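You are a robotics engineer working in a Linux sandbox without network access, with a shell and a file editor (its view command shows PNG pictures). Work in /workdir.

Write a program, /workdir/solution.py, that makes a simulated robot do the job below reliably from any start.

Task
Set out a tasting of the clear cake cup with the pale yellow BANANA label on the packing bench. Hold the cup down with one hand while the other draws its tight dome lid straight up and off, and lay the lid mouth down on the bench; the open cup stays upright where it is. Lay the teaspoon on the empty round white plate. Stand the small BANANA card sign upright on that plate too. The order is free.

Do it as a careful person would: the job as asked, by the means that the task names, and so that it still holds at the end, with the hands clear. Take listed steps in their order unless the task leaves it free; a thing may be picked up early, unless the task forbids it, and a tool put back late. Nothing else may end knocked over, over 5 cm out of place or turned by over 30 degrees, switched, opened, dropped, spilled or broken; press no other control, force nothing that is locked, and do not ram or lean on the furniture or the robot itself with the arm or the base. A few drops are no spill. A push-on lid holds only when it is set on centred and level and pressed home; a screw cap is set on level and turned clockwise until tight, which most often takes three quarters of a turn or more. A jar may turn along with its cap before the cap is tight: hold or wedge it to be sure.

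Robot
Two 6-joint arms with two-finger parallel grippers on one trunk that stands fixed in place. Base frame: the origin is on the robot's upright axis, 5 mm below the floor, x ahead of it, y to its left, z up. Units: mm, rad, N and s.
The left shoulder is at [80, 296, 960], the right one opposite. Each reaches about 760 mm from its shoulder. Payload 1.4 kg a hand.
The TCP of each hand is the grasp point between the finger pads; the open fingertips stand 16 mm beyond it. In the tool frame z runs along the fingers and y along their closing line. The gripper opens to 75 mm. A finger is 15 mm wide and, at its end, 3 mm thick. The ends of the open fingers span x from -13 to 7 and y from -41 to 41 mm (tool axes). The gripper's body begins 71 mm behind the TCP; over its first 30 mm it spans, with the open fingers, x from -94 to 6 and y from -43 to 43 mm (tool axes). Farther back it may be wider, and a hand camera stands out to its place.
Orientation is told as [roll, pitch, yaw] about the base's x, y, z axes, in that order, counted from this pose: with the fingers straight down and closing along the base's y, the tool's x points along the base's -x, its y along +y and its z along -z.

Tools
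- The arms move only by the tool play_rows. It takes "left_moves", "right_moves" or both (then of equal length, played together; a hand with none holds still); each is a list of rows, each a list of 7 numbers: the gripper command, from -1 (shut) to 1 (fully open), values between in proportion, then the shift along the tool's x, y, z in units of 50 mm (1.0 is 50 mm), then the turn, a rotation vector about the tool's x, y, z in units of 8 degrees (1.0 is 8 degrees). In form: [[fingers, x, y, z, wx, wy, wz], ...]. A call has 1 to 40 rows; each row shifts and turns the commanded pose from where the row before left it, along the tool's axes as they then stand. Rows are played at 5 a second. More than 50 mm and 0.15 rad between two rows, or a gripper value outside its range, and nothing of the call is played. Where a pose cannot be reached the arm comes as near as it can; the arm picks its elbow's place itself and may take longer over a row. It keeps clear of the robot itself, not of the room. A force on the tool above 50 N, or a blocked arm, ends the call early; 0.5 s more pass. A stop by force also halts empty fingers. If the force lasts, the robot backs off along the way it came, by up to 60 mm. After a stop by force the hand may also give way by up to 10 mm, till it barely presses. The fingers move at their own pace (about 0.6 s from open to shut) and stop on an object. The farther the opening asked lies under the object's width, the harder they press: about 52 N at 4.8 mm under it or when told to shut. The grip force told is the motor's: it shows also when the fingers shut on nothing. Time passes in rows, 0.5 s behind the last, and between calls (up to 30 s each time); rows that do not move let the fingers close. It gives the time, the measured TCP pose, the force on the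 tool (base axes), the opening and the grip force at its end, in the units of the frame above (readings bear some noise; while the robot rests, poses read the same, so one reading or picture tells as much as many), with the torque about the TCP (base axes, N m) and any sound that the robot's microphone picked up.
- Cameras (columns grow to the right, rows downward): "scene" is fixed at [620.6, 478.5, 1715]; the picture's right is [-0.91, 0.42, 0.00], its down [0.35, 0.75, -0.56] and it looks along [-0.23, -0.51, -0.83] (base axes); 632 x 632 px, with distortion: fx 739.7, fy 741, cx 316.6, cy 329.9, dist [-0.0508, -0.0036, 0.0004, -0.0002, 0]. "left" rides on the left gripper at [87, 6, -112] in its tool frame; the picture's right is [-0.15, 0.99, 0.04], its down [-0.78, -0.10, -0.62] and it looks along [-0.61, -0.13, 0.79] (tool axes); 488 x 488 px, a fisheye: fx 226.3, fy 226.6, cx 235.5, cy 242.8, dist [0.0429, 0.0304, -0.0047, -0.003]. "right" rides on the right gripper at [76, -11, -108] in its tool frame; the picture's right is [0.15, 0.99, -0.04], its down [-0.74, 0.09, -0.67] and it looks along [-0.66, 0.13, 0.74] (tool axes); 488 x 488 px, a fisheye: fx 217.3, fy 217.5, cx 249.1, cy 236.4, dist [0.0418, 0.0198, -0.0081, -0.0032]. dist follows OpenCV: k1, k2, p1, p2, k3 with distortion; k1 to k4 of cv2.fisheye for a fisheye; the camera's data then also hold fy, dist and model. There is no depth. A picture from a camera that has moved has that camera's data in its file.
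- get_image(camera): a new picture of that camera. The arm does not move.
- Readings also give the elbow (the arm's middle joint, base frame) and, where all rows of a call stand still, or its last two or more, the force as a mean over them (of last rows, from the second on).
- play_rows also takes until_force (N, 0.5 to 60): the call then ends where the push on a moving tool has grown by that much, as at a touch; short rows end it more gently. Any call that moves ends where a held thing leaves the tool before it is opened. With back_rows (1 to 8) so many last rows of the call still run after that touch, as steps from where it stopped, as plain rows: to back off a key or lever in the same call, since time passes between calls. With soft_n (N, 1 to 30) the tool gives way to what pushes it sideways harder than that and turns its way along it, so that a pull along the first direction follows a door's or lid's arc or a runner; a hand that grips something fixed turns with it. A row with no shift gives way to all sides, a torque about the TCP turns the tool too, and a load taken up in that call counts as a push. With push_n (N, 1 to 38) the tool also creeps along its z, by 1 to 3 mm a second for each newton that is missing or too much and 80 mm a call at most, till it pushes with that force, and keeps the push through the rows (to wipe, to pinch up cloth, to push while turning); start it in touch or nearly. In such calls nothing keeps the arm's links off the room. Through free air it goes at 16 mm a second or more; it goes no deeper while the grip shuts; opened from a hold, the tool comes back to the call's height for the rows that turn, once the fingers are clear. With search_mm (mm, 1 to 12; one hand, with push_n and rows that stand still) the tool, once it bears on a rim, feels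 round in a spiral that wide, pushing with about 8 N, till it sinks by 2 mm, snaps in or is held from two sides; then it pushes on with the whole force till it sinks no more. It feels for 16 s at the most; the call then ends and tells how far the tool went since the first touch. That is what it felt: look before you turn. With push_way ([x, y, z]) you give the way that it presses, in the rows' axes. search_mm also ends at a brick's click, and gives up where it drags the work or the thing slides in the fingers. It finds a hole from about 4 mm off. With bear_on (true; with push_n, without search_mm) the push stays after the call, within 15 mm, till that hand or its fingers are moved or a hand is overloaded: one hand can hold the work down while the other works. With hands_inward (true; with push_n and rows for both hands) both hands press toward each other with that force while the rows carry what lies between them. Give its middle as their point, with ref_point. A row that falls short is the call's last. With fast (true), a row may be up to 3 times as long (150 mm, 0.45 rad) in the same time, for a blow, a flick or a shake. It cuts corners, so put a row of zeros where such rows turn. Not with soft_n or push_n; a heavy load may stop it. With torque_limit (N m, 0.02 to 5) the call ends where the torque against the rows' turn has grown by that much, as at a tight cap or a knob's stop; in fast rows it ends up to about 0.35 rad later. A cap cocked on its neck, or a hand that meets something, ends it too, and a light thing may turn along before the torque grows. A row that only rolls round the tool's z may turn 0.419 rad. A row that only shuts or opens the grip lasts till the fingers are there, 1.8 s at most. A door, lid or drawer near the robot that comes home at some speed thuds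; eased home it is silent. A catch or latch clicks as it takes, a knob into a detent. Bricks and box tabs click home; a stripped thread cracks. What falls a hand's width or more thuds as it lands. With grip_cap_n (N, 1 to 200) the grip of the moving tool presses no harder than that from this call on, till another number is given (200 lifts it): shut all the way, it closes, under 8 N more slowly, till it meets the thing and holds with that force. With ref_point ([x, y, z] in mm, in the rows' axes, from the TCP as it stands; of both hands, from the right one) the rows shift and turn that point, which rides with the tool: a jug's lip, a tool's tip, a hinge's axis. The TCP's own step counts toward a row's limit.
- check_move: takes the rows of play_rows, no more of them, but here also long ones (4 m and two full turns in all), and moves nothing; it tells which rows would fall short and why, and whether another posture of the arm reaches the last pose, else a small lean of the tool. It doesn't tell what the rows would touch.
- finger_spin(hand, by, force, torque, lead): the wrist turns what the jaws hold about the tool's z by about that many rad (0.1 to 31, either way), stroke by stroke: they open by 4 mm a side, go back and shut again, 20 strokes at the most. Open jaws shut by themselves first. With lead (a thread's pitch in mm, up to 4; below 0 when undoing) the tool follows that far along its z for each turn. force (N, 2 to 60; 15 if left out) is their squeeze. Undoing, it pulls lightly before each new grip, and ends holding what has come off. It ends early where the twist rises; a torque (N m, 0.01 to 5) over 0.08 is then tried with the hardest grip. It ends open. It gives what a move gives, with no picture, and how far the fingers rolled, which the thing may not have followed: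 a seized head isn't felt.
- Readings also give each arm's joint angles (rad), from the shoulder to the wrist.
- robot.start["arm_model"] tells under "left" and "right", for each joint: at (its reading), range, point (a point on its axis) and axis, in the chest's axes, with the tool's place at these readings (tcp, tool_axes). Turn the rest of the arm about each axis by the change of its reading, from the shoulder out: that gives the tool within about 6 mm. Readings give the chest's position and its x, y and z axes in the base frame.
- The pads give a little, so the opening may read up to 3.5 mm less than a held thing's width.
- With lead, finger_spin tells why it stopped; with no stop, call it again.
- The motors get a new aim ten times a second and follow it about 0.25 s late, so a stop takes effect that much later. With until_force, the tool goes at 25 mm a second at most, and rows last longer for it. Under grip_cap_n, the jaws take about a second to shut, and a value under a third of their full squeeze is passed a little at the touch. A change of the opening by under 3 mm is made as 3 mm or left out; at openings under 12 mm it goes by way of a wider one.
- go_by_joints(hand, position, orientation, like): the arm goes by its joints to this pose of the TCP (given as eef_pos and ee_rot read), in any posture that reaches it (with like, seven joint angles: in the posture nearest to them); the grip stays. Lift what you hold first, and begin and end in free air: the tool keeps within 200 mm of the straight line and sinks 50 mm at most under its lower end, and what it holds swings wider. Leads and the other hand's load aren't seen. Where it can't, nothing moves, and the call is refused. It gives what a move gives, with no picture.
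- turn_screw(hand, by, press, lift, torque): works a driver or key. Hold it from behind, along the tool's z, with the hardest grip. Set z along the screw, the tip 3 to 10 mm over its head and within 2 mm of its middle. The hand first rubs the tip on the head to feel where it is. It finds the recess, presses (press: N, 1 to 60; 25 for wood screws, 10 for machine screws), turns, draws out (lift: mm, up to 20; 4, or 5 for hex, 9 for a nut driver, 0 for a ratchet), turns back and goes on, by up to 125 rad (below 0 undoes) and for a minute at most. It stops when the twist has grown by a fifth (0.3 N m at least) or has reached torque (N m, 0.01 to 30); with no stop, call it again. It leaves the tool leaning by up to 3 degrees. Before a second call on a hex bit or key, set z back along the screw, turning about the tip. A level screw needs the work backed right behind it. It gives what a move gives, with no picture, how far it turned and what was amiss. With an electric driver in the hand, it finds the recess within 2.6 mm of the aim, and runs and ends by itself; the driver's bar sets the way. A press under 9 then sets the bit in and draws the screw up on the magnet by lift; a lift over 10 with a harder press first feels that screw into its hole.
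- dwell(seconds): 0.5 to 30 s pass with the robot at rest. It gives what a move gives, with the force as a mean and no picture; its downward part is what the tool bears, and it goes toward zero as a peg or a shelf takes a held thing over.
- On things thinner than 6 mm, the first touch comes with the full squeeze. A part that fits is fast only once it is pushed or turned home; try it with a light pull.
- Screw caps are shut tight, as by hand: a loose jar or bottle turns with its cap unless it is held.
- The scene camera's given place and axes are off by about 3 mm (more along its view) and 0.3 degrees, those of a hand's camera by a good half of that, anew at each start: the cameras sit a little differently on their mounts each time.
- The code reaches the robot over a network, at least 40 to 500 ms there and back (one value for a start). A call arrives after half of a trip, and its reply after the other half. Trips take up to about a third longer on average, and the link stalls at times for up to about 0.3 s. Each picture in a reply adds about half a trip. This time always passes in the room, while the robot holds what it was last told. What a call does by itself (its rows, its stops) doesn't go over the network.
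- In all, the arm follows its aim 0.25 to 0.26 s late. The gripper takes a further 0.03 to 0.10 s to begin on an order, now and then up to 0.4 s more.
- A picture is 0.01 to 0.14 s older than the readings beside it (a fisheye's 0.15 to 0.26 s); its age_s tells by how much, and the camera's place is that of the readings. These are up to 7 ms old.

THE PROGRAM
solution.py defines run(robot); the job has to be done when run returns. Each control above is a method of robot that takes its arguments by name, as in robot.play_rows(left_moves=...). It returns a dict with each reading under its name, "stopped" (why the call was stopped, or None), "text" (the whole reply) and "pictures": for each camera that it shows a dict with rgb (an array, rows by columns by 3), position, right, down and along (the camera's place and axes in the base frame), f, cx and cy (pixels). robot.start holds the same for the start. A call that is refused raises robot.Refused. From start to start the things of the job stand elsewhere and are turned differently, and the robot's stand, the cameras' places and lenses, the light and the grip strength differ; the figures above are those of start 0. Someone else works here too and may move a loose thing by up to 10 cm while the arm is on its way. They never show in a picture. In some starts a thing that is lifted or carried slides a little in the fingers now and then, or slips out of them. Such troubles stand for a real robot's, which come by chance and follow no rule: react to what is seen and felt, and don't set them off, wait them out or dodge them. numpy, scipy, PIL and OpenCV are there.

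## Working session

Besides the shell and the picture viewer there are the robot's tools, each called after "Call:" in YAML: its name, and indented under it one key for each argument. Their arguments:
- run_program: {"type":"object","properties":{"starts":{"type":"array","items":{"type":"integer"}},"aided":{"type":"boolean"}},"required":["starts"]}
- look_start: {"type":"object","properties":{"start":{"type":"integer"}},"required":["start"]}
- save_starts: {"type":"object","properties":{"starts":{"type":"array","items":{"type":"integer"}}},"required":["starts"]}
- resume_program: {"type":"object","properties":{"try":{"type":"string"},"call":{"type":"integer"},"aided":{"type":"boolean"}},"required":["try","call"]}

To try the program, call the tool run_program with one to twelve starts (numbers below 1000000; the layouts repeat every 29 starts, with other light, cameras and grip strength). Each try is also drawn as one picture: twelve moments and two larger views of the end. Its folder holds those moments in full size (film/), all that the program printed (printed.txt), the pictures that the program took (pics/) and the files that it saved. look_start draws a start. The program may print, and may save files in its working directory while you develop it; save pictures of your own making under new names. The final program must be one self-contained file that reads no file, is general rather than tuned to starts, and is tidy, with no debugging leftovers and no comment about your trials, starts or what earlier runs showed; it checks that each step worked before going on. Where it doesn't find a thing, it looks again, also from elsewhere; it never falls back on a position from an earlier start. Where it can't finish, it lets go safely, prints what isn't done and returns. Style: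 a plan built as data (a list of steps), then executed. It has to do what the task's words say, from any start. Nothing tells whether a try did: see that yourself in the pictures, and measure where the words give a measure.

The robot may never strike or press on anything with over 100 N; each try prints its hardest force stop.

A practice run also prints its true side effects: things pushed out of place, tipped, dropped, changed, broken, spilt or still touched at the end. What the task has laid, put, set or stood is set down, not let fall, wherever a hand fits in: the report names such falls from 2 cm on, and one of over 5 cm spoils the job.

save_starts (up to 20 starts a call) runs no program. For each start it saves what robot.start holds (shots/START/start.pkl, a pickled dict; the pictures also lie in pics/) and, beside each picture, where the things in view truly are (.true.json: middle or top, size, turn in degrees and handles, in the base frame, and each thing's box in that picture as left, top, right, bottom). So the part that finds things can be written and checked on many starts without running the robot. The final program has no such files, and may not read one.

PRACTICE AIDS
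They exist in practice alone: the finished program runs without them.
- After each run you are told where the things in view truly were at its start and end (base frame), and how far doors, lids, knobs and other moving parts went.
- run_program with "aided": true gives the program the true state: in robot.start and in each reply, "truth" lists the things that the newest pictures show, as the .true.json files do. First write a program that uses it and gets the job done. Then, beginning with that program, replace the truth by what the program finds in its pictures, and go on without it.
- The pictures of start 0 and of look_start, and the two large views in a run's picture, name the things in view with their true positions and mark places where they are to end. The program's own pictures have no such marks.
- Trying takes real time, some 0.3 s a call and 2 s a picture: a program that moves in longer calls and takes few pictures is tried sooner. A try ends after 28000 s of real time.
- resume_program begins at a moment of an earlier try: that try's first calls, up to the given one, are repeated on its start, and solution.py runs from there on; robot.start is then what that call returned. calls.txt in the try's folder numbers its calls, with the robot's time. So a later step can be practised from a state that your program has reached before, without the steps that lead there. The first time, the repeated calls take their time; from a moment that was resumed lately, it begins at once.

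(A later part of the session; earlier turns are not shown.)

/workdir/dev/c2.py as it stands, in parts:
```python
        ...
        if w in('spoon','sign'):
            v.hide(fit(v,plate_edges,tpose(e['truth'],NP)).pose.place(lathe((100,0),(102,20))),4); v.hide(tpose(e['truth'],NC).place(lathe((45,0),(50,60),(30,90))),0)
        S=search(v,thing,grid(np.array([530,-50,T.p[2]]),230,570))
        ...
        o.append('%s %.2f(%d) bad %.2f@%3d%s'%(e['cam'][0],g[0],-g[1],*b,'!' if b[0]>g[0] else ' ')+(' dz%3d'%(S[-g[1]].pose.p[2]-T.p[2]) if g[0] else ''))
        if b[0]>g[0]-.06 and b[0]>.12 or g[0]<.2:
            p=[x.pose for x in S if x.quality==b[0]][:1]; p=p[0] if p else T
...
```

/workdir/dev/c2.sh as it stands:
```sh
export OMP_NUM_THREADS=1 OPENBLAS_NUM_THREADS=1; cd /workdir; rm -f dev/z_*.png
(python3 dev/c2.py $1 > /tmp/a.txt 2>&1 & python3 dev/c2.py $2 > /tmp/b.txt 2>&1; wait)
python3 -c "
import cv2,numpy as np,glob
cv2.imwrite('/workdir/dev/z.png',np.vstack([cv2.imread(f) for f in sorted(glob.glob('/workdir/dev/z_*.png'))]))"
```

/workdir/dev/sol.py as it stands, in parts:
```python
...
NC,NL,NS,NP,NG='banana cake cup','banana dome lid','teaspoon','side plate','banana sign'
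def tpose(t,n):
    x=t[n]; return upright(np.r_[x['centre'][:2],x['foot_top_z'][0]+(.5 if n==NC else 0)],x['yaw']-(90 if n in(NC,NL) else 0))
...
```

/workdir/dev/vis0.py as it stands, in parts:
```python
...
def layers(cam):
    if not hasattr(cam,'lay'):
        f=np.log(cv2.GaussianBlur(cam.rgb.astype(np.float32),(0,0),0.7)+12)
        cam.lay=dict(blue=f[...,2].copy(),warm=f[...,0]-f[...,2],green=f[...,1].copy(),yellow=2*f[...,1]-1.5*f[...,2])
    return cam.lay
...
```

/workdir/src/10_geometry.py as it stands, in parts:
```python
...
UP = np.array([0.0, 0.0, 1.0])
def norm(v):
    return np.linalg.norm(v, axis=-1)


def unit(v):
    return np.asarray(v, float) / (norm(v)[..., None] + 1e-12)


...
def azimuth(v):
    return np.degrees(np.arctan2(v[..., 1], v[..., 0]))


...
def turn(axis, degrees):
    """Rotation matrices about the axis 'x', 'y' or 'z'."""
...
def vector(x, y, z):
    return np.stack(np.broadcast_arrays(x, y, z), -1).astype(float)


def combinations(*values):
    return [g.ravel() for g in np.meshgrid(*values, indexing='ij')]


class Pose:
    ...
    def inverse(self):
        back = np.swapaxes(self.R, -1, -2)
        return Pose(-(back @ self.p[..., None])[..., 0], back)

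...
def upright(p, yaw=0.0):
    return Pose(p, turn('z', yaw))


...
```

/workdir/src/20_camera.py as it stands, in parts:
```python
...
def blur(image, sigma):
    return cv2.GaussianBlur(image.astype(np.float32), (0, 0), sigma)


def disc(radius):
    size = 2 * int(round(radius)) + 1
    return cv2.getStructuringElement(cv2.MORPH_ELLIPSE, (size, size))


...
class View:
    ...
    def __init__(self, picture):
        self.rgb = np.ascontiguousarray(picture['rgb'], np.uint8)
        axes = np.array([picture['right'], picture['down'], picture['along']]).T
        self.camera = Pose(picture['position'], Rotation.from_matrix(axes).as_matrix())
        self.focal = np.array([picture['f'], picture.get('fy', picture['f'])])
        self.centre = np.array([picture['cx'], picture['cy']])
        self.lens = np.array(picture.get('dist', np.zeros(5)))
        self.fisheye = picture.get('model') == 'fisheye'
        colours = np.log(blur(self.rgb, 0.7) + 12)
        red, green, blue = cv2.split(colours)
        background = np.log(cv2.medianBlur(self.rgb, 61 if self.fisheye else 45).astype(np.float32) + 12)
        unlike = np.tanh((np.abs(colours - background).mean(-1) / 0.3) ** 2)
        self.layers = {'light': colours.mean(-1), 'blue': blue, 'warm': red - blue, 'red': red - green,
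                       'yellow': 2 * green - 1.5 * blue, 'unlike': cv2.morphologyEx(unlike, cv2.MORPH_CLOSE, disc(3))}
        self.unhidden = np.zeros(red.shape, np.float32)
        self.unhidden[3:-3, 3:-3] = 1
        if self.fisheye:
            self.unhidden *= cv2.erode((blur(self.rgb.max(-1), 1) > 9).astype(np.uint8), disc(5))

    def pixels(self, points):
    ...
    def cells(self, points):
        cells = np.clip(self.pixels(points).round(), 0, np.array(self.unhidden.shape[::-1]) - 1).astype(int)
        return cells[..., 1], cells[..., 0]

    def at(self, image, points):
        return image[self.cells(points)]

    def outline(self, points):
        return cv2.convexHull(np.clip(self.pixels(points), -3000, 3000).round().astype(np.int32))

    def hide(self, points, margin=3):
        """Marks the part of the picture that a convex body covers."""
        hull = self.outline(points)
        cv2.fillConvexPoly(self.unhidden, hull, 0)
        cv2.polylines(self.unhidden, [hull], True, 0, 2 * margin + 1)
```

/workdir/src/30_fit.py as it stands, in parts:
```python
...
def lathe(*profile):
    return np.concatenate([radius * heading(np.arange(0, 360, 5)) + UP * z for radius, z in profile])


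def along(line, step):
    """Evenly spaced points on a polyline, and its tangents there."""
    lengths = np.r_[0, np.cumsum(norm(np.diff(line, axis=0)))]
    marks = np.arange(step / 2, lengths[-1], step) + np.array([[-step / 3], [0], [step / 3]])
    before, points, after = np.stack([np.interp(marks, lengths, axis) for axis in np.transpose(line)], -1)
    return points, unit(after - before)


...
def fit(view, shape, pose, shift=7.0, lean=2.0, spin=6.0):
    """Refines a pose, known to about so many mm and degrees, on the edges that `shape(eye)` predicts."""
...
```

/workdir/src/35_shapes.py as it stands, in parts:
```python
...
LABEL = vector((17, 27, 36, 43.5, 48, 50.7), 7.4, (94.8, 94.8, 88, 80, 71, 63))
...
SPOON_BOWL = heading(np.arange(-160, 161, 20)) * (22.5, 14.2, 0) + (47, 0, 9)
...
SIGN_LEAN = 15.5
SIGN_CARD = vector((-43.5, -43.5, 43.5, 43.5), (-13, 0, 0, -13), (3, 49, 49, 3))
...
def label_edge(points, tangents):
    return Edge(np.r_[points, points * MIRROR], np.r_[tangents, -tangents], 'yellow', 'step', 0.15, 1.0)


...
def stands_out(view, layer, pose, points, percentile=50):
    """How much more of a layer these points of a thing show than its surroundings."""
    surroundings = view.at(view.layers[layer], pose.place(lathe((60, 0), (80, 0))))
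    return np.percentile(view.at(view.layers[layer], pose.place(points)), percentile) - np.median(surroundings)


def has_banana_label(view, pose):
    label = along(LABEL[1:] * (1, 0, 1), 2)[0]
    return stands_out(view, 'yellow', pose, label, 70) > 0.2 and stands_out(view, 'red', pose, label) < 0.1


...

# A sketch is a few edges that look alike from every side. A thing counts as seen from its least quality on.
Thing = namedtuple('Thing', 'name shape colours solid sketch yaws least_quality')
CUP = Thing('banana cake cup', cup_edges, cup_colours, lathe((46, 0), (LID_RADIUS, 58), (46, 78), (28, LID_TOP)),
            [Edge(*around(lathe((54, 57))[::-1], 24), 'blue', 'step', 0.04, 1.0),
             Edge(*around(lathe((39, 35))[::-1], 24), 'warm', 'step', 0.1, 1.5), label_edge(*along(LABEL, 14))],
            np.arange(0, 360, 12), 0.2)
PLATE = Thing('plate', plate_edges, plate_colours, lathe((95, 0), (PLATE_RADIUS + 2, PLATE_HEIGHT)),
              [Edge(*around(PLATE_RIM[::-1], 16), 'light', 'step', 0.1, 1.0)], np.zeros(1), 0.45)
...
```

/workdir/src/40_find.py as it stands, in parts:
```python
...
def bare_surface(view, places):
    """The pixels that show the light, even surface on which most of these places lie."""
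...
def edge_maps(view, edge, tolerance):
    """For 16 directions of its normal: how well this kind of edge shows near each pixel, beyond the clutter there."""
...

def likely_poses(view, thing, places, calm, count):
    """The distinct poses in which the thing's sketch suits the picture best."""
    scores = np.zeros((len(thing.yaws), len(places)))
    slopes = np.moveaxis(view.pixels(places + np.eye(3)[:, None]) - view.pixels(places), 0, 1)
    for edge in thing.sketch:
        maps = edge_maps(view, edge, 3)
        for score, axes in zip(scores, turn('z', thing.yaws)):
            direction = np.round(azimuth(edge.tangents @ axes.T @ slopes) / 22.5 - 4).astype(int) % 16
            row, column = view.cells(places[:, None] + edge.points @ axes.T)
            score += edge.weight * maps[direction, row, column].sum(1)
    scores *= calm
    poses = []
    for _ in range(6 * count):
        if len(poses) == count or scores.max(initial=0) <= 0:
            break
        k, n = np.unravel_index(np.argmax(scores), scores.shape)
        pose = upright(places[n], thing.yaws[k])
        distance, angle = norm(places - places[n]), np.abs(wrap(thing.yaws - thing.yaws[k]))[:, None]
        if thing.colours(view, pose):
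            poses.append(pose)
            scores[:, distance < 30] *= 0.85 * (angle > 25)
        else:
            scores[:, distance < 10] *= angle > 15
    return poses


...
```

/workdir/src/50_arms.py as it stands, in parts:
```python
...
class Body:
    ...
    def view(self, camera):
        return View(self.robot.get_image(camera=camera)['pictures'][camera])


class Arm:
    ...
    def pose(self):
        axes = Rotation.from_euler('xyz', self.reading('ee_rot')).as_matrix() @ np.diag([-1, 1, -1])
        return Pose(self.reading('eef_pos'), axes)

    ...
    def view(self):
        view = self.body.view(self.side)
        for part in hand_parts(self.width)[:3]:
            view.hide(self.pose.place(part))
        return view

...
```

View /workdir/dev/z.png

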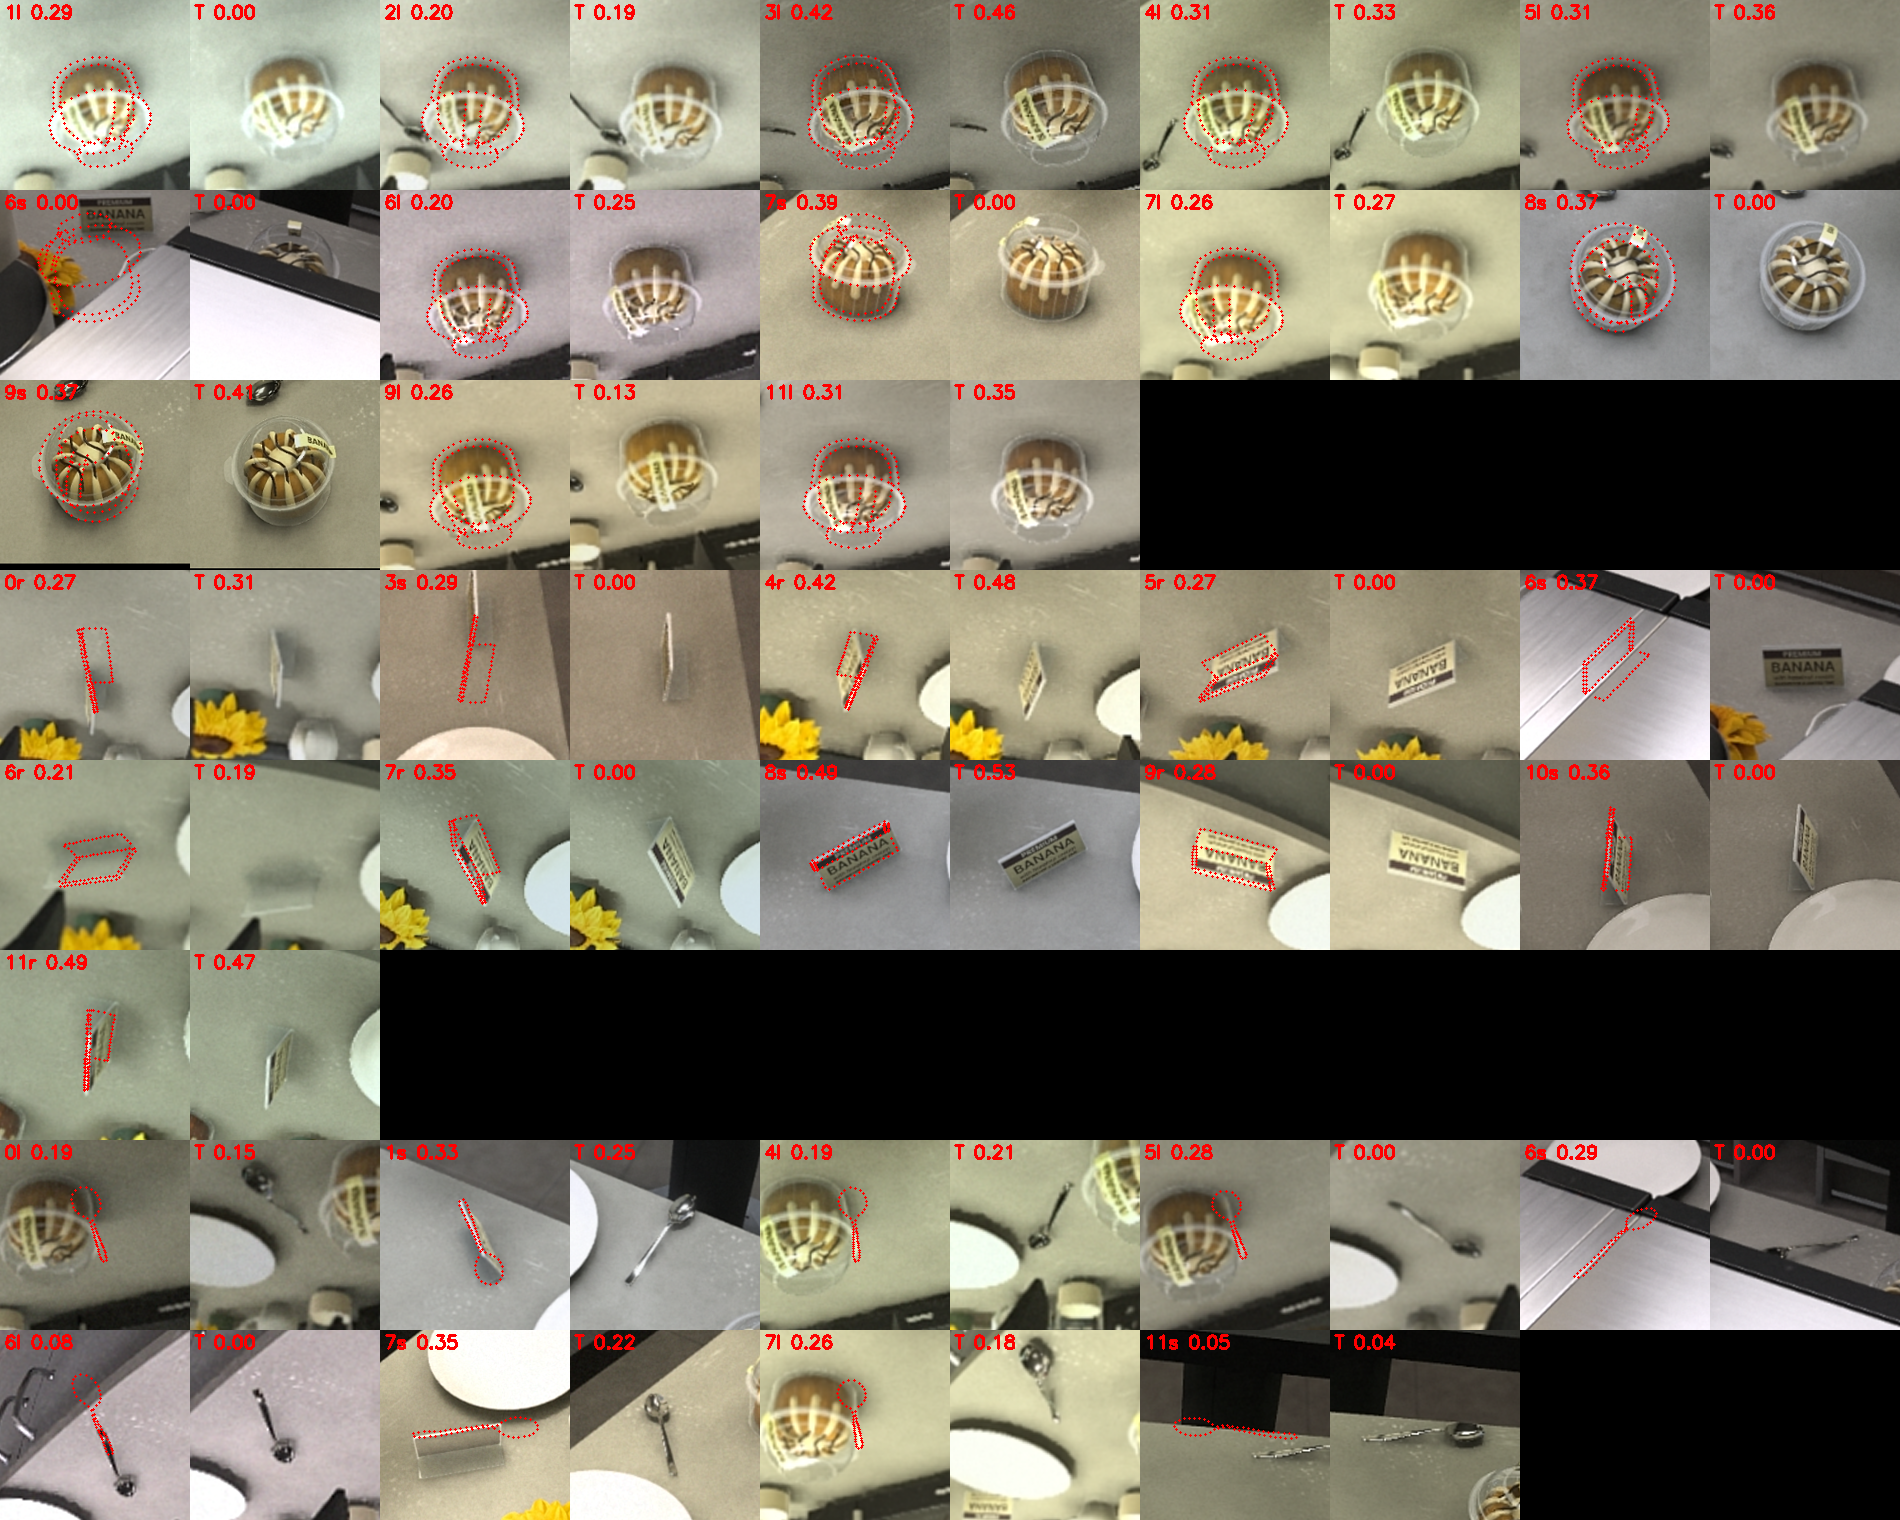

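```bash
cd /workdir && python3 - <<'E'
p='/workdir/src/20_camera.py'
s=open(p).read()
s=s.replace("'red': red - green,\n                       'yellow': 2 * green - 1.5 * blue, 'unlike'","'yellow': 2 * green - 1.5 * blue,\n                       'lemon': 3.5 * green - 2.5 * red - blue, 'unlike'")
open(p,'w').write(s)
p='/workdir/src/35_shapes.py'
s=open(p).read()
i=s.index("def has_banana_label"); j=s.index("# A sketch is a few")
s=s[:i]+'''def ramp(value, low, high):
    return np.clip((value - low) / (high - low), 0, 1)


def label_colours(view, pose):
    middle = along(LABEL * (1, 0, 1), 2)[0]
    label = np.concatenate([middle + (0, y, 0) for y in (-5, 0, 5)])
    return ramp(stands_out(view, 'lemon', pose, label, (40, 60, 80)).mean(), 0.02, 0.2)


def cup_colours(view, pose):
    return ramp(stands_out(view, 'warm', pose, lathe((15, 35), (30, 35)), 70), 0.1, 0.25) * label_colours(view, pose)


def plate_colours(view, pose):
    light = view.at(view.layers['light'], pose.place(np.array([lathe((80, 15)), lathe((130, 0))])))
    return ramp(np.median(light[0] - light[1]), 0.03, 0.12)


def spoon_colours(view, pose):
    bowl = np.concatenate([SPOON_BOWL * share + SPOON_BOWL.mean(0) * (1 - share) for share in (0.2, 0.5, 0.8)])
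    dark, bright = stands_out(view, 'light', pose, bowl, (15, 95))
    colourless = ramp(stands_out(view, 'warm', pose, bowl, 70), 0.3, 0.15)
    return ramp(dark, -0.2, -0.5) * ramp(bright - dark, 0.15, 0.45) * colourless


def sign_colours(view, pose):
    """The card is yellow from the front and plain from behind, and its rim is light."""
    x, z = combinations(np.arange(-36, 37, 8), (8, 16, 24, 32))
    front = -turn('x', -SIGN_LEAN)[:, 1] @ unit(pose.inverse().place(view.camera.p) - SIGN_CARD.mean(0))
    yellow = stands_out(view, 'warm', pose, vector(x, (z - 49) * np.tan(np.radians(SIGN_LEAN)), z), 65)
    face = ramp(yellow, 0.05, 0.2) if front > 0.15 else ramp(yellow, 0.25, 0.1) if front < 0 else 1
    return face * ramp(stands_out(view, 'light', pose, along(SIGN_CARD[1:3], 3)[0], 25), -0.9, -0.3)


'''+s[j:]
s=s.replace("""'warm', 'step', 0.1, 1.5), label_edge(*along(LABEL, 14))],
            np.arange(0, 360, 12), 0.2)""","""'warm', 'step', 0.1, 1.5)], np.arange(0, 360, 12), 0.2)""")
open(p,'w').write(s)
p='/workdir/src/40_find.py'
s=open(p).read()
i=s.index("def likely_poses")
s=s[:i]+'''def likely_poses(view, thing, places, calm):
    """For each yaw, the few distinct places at which the thing's sketch suits the picture best, with scores."""
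    scores = np.zeros((len(thing.yaws), len(places)))
    slopes = np.moveaxis(view.pixels(places + np.eye(3)[:, None]) - view.pixels(places), 0, 1)
    for edge in thing.sketch:
        maps = edge_maps(view, edge, 3)
        for score, axes in zip(scores, turn('z', thing.yaws)):
            direction = np.round(azimuth(edge.tangents @ axes.T @ slopes) / 22.5 - 4).astype(int) % 16
            row, column = view.cells(places[:, None] + edge.points @ axes.T)
            score += edge.weight * calm * maps[direction, row, column].sum(1)
    for score, yaw in zip(scores, thing.yaws):
        for _ in range(5):
            if score.max(initial=0) > 0:
                place = places[np.argmax(score)]
                yield score.max(), upright(place, yaw)
                score[norm(places - place) < 40] = 0


def foreground(view, bare):
    """The pixels within the bare surface's bounds that show something else."""
    bounds = np.zeros(bare.shape, np.uint8)
    if bare.any():
        cv2.fillConvexPoly(bounds, cv2.convexHull(cv2.findNonZero(bare)), 1)
    light = blur(view.layers['light'], 0.8)
    lines = cv2.morphologyEx(light, cv2.MORPH_GRADIENT, disc(1)) > 0.06
    return np.argwhere(cv2.erode(bounds * view.unhidden, disc(3)) * (bare == 0) * lines)[:, ::-1]


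def explained(view, thing, pose, clutter):
    """The share of the foreground in and near the thing's outline that lies within it."""
    corners = view.outline(pose.place(thing.solid))[:, 0]
    outward = unit(np.roll(corners, -1, 0) - corners)[:, ::-1] * (1, -1)
    clutter = clutter[np.all((clutter > corners.min(0) - 25) & (clutter < corners.max(0) + 25), 1)]
    outside = (clutter @ outward.T - np.sum(corners * outward, 1)).max(1)
    return (np.sum(outside < 4) + 20) / (np.sum(outside < 25) + 25)


def search(view, thing, places):
    """Sightings of a thing that may stand at any of these places, the best first."""
    near = norm(places - view.camera.p) < 2.4 * view.focal[0]
    places = places[near & (view.at(view.unhidden, places + UP * 20) > 0)]
    bare = bare_surface(view, places)
    clutter, calm = np.zeros((0, 2)), np.ones(len(places))
    if thing is not PLATE:
        ring = view.cells(places[:, None] + lathe((75, 10))[::3])
        clutter, calm = foreground(view, bare), bare[ring].sum(1) / (view.unhidden[ring].sum(1) + 2)

    def trust(pose):
        return thing.colours(view, pose) * explained(view, thing, pose, clutter)

    guesses = sorted(likely_poses(view, thing, places[calm > 0.25], calm[calm > 0.25] ** 0.5),
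                     key=lambda guess: -guess[0] * (trust(guess[1]) + 0.1))
    sightings = [fit(view, thing.shape, pose, shift=4) for _, pose in guesses[:10]]
    sightings = [sighting._replace(quality=sighting.quality * trust(sighting.pose)) for sighting in sightings]
    return sorted(sightings, key=lambda sighting: -sighting.quality)
'''
open(p,'w').write(s)
p='/workdir/dev/c2.py'
s=open(p).read()
s=s.replace("v.hide(tpose(e['truth'],NC).place(lathe((45,0),(50,60),(30,90))),0)","v.hide(fit(v,cup_edges,tpose(e['truth'],NC)).pose.place(CUP.solid),2)")
s=s.replace("b[0]>g[0]-.06 and b[0]>.12 or g[0]<.2","b[0]>g[0]*.85 or g[0]<.15")
open(p,'w').write(s)
E
bash dev/c2.sh "spoon cup" sign; cat /tmp/a.txt /tmp/b.txt
```

```text
spoon
 0 s 0.30(0) bad 0.13@  5  dz  0 | l 0.30(0) bad 0.20@406  dz  0
 1 s 0.32(0) bad 0.19@396  dz  1 | l 0.37(0) bad 0.32@231  dz  0
 2 s 0.26(0) bad 0.10@ 91  dz  2 | l 0.34(0) bad 0.23@  6  dz 13
 3 s 0.31(0) bad 0.12@  6  dz  0 | l 0.40(0) bad 0.17@  6  dz  4
 4 s 0.43(0) bad 0.20@ 93  dz  1 | l 0.42(0) bad 0.19@ 24  dz  0
 5 s 0.31(0) bad 0.20@420  dz  1 | l 0.40(0) bad 0.16@424  dz  5
 6 s 0.00(9) bad 0.32@370! | l 0.52(0) bad 0.19@399  dz  9
 7 s 0.38(0) bad 0.18@321  dz  1 | l 0.34(0) bad 0.24@ 64  dz  7
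 8 s 0.32(0) bad 0.10@ 23  dz  0 | l 0.38(0) bad 0.19@492  dz  4
 9 s 0.32(0) bad 0.10@ 22  dz  0 | l 0.34(0) bad 0.16@ 37  dz -1
10 s 0.40(0) bad 0.25@187  dz  4 | l 0.34(0) bad 0.11@319  dz  2
11 s 0.16(1) bad 0.18@547! dz -3 | l 0.48(0) bad 0.20@ 17  dz  1
1.8706180055936177
cup
 0 s 0.46(0) bad 0.14@542  dz  1 | l 0.18(0) bad 0.00@ 20  dz -7
 1 s 0.26(0) bad 0.09@541  dz  8 | l 0.00(7) bad 0.00@175 
 2 s 0.36(0) bad 0.07@568  dz -2 | l 0.02(0) bad 0.00@  9  dz  5
 3 s 0.44(0) bad 0.08@596  dz 14 | l 0.42(0) bad 0.00@  9  dz  2
 4 s 0.47(0) bad 0.11@565  dz  0 | l 0.18(0) bad 0.05@ 48  dz -7
 5 s 0.41(0) bad 0.08@549  dz  4 | l 0.32(0) bad 0.02@ 33  dz  1
 6 s 0.00(9) bad 0.04@524! | l 0.14(0) bad 0.01@ 21  dz -7
 7 s 0.00(9) bad 0.09@515! | l 0.07(0) bad 0.00@ 24  dz-12
 8 s 0.00(9) bad 0.08@505! | l 0.29(0) bad 0.10@ 56  dz 21
 9 s 0.38(0) bad 0.05@564  dz  0 | l 0.18(0) bad 0.04@ 48  dz-16
10 s 0.40(0) bad 0.04@556  dz 12 | l 0.22(0) bad 0.02@ 39  dz-12
11 s 0.40(0) bad 0.03@592  dz  6 | l 0.18(0) bad 0.00@  9  dz -2
2.145735522111257
sign
 0 s 0.50(0) bad 0.17@356  dz  2 | r 0.12(6) bad 0.27@305! dz  4
 1 s 0.33(2) bad 0.36@384! dz  3 | r 0.26(0) bad 0.25@268  dz  0
 2 s 0.52(0) bad 0.34@252  dz -2 | r 0.00(9) bad 0.28@229!
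 3 s 0.56(0) bad 0.19@ 57  dz-13 | r 0.54(0) bad 0.27@231  dz -5
 4 s 0.56(0) bad 0.33@273  dz  3 | r 0.15(8) bad 0.28@305! dz  7
 5 s 0.56(0) bad 0.36@ 26  dz  2 | r 0.00(9) bad 0.23@181!
 6 s 0.00(9) bad 0.25@298! | r 0.00(9) bad 0.27@302!
 7 s 0.43(0) bad 0.13@414  dz -4 | r 0.00(9) bad 0.31@192!
 8 s 0.50(0) bad 0.43@  4  dz  0 | r 0.43(0) bad 0.23@116  dz 10
 9 s 0.61(0) bad 0.43@ 48  dz -4 | r 0.18(4) bad 0.28@  8! dz -1
10 s 0.25(5) bad 0.43@ 11! dz -1 | r 0.21(4) bad 0.24@246! dz  1
11 s 0.47(0) bad 0.25@ 10  dz  0 | r 0.27(4) bad 0.41@ 47! dz  3
2.459672143061956
```

```bash
cd /workdir; ls; ls src dev runs; wc -l src/*; cat src/00_head.py src/10_geometry.py
```

```text
__pycache__
dev
pics
runs
shots
solution.py
src
start0
dev:
a1.py
a2.py
a3.py
a4.py
a5.py
a6.py
a7.py
a8.py
b1.py
c1.py
c2.py
c2.sh
c3.py
dbg.py
e1.py
e2.py
e3.py
e4.py
e5.py
e6.py
e7.py
f0.py
f1.py
f2.py
f3.py
lib0.py
list.txt
m0.png
m12.png
m24.png
mk.sh
mont.py
show.py
sol.py
truth.py
vis0.py
z.png
z_cup.png
z_sign.png
z_spoon.png

runs:
003_start0
004_start0
005_start0
006_start0
007_start0
008_start0
009_start0
010_start0
010_start1
010_start10
010_start11
010_start2
010_start3
010_start4
010_start5
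010_start6
010_start7
010_start8
010_start9
011_start2
012_start0
012_start5

src:
00_head.py
10_geometry.py
20_camera.py
30_fit.py
35_shapes.py
40_find.py
50_arms.py
    6 src/00_head.py
  189 src/10_geometry.py
   72 src/20_camera.py
  118 src/30_fit.py
  117 src/35_shapes.py
   92 src/40_find.py
  111 src/50_arms.py
  705 total
"""Set out a tasting: spoon onto the plate, lid off the banana cake cup, sign onto the plate."""
from collections import namedtuple

import cv2
import numpy as np
from scipy.spatial.transform import Rotation


# ---------------------------------------------------------------- geometry

UP = np.array([0.0, 0.0, 1.0])


def norm(v):
    return np.linalg.norm(v, axis=-1)


def unit(v):
    return np.asarray(v, float) / (norm(v)[..., None] + 1e-12)


def heading(degrees):
    a = np.radians(degrees)
    return np.stack([np.cos(a), np.sin(a), np.zeros_like(a)], -1)


def azimuth(v):
    return np.degrees(np.arctan2(v[..., 1], v[..., 0]))


def wrap(degrees):
    return (degrees + 180) % 360 - 180


def turn(axis, degrees):
    """Rotation matrices about the axis 'x', 'y' or 'z'."""
    a = np.radians(degrees)
    i, j, k = {'x': (0, 1, 2), 'y': (1, 2, 0), 'z': (2, 0, 1)}[axis]
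    m = np.zeros(np.shape(a) + (3, 3))
    m[..., i, i] = 1
    m[..., j, j] = m[..., k, k] = np.cos(a)
    m[..., k, j] = np.sin(a)
    m[..., j, k] = -np.sin(a)
    return m


def from_rotvec(v):
    return Rotation.from_rotvec(v).as_matrix()


def to_rotvec(m):
    return Rotation.from_matrix(m).as_rotvec()


def vector(x, y, z):
    return np.stack(np.broadcast_arrays(x, y, z), -1).astype(float)


def combinations(*values):
    return [g.ravel() for g in np.meshgrid(*values, indexing='ij')]


class Pose:
    """A rigid placement, or an array of them: position p and axes R (in columns)."""

    def __init__(self, p=(0, 0, 0), R=np.eye(3)):
        shape = np.broadcast_shapes(np.shape(p)[:-1], np.shape(R)[:-2])
        self.p = np.broadcast_to(p, shape + (3,)).astype(float)
        self.R = np.broadcast_to(R, shape + (3, 3)).astype(float)

    def __matmul__(self, other):
        return Pose(self.p + (self.R @ other.p[..., None])[..., 0], self.R @ other.R)

    def __getitem__(self, index):
        return Pose(self.p[index], self.R[index])

    def inverse(self):
        back = np.swapaxes(self.R, -1, -2)
        return Pose(-(back @ self.p[..., None])[..., 0], back)

    def place(self, points):
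        """Points given in this pose's axes, told in the outer frame."""
        if np.ndim(points) == 1:
            return self.p + self.R @ np.asarray(points, float)
        return self.p[..., None, :] + points @ np.swapaxes(self.R, -1, -2)

    def shifted(self, v):
        return Pose(self.p + v, self.R)

    def raised(self, mm):
        return self.shifted(UP * mm)

    def toward(self, other, share):
        swing = to_rotvec(self.R.T @ other.R)
        return Pose(self.p + share * (other.p - self.p), self.R @ from_rotvec(share * swing))

    def gap(self, other):
        """Distance (mm) and angle (degrees) to another pose."""
        return norm(other.p - self.p), np.degrees(norm(to_rotvec(self.R.T @ other.R)))

    @property
    def yaw(self):
        return azimuth(self.R[..., 0])

    @property
    def tilt(self):
        return np.degrees(np.arccos(np.clip(self.R[..., 2, 2], -1, 1)))


def upright(p, yaw=0.0):
    return Pose(p, turn('z', yaw))


# ---------------------------------------------------------------- the arms' kinematics

SHOULDER = {'left': np.array([60.0, 300.0, 960.0]), 'right': np.array([60.0, -300.0, 960.0])}
SHOULDER_OUT, UPPER_ARM, FOREARM, WRIST_LINK = 20.0, 264.0, 252.2, 73.9
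FOREARM_KINK = 13.76
WRIST_TO_TCP = np.array([44.0, 0.0, 166.3])
LEVEL_AHEAD = np.array([[0.0, 0.0, 1.0], [0.0, 1.0, 0.0], [-1.0, 0.0, 0.0]])
# Joints, in degrees and alike for both arms: swing, shoulder, elbow bend, wrist pitch, yaw, roll.
JOINT_MIN = np.array([-120.0, -60.0, 8.0, -87.0, -86.0, -117.0])
JOINT_MAX = np.array([120.0, 117.0, 155.0, 87.0, 86.0, 117.0])
JOINT_STIFFNESS = np.array([80.0, 80.0, 80.0, 12.0, 12.0, 12.0]) * 1e3  # N mm / rad


def pointing(toward, down, roll=0.0):
    """Tool axes with the fingers toward an azimuth and below level; roll 0 has the camera underneath."""
    return turn('z', toward) @ turn('y', down) @ turn('x', roll) @ LEVEL_AHEAD


def tool_pose(side, joints):
    swing, shoulder, bend, pitch, yaw, roll = np.moveaxis(np.asarray(joints, float), -1, 0)
    slopes = shoulder - 90, shoulder - 90 + bend, shoulder - 90 + bend + FOREARM_KINK + pitch
    links = list(zip((UPPER_ARM, FOREARM, WRIST_LINK), np.radians(slopes)))
    out = SHOULDER_OUT + sum(length * np.cos(a) for length, a in links)
    drop = sum(length * np.sin(a) for length, a in links)
    axes = turn('y', slopes[2]) @ turn('z', yaw) @ turn('x', roll) @ LEVEL_AHEAD
    return upright(SHOULDER[side], swing) @ Pose(vector(out, 0, -drop), axes) @ Pose(WRIST_TO_TCP)


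def joints_for(side, pose):
    """Joint angles for tool poses; beyond the arm's length the elbow's bend comes out negative."""
    wrist = pose.p - pose.R @ WRIST_TO_TCP - SHOULDER[side]
    swing = azimuth(wrist)
    m = turn('z', -swing) @ pose.R @ LEVEL_AHEAD.T
    slope = np.arctan2(-m[..., 2, 0], m[..., 0, 0])
    yaw = np.arcsin(np.clip(m[..., 1, 0], -1, 1))
    roll = np.arctan2(-m[..., 1, 2], m[..., 1, 1])
    out = norm(wrist[..., :2]) - SHOULDER_OUT - WRIST_LINK * np.cos(slope)
    rise = wrist[..., 2] + WRIST_LINK * np.sin(slope)
    span = np.hypot(out, rise)
    bend = np.arccos(np.clip((span ** 2 - UPPER_ARM ** 2 - FOREARM ** 2) / (2 * UPPER_ARM * FOREARM), -1, 1))
    upper = -np.arctan2(rise, out) - np.arctan2(FOREARM * np.sin(bend), UPPER_ARM + FOREARM * np.cos(bend))
    upper, bend, slope, yaw, roll = np.degrees([upper, bend, slope, yaw, roll])
    beyond = np.maximum(span - UPPER_ARM - FOREARM, 0)
    return np.stack([swing, upper + 90, bend - beyond, slope - upper - bend - FOREARM_KINK, yaw, roll], -1)


def slack(side, pose):
    """Degrees to spare at the tightest joint; negative where the pose is out of reach."""
    joints = joints_for(side, pose)
    return np.minimum(joints - JOINT_MIN, JOINT_MAX - joints).min(-1)


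def within_limits(joints):
    straight = max(JOINT_MIN[2] - max(joints[2], 0), 0)
    return np.clip(joints - straight * np.array([0, 0.5, 0, 0.5, 0, 0]), JOINT_MIN, JOINT_MAX)


def jacobian(side, joints):
    """The TCP's shift (mm) and turn (rad) for a radian of each joint, in columns."""
    here, nudged = tool_pose(side, joints), tool_pose(side, joints + np.degrees(1e-4) * np.eye(6))
    return np.c_[nudged.p - here.p, to_rotvec(nudged.R @ here.R.T)].T / 1e-4


def deflection(side, joints, force, moment):
    """How far (degrees) the soft joints must be commanded past their place to exert this at the TCP."""
    return np.degrees(np.r_[force, moment] @ jacobian(side, joints) / JOINT_STIFFNESS)


def hand_parts(opening):
    """Points on the two fingers, the gripper's body, the wrist and the camera, in tool axes."""
    sections = (16, -13, 3), (-2, -25, 11), (-20, -42, 19), (-38, -85, 27), (-55, -88, 28)
    finger = np.array([(x, opening / 2 + y, z) for z, back, thickness in sections
                       for x in np.linspace(back, 7, 2 + (7 - back) // 25) for y in (0, thickness)])
    body = vector(*combinations((-94, -44, 6), (-43, 0, 43), (-71, -101)))
    around, back = combinations(np.arange(0, 360, 45), (-135, -175))
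    wrist = vector(-44, 0, back) + 33 * heading(around)
    camera = vector(*combinations((70, 98), (-20, 20), (-126, -102)))
    return [finger, finger * (1, -1, 1), body, wrist, camera]


def hand_points(opening):
    return np.concatenate(hand_parts(opening))
```

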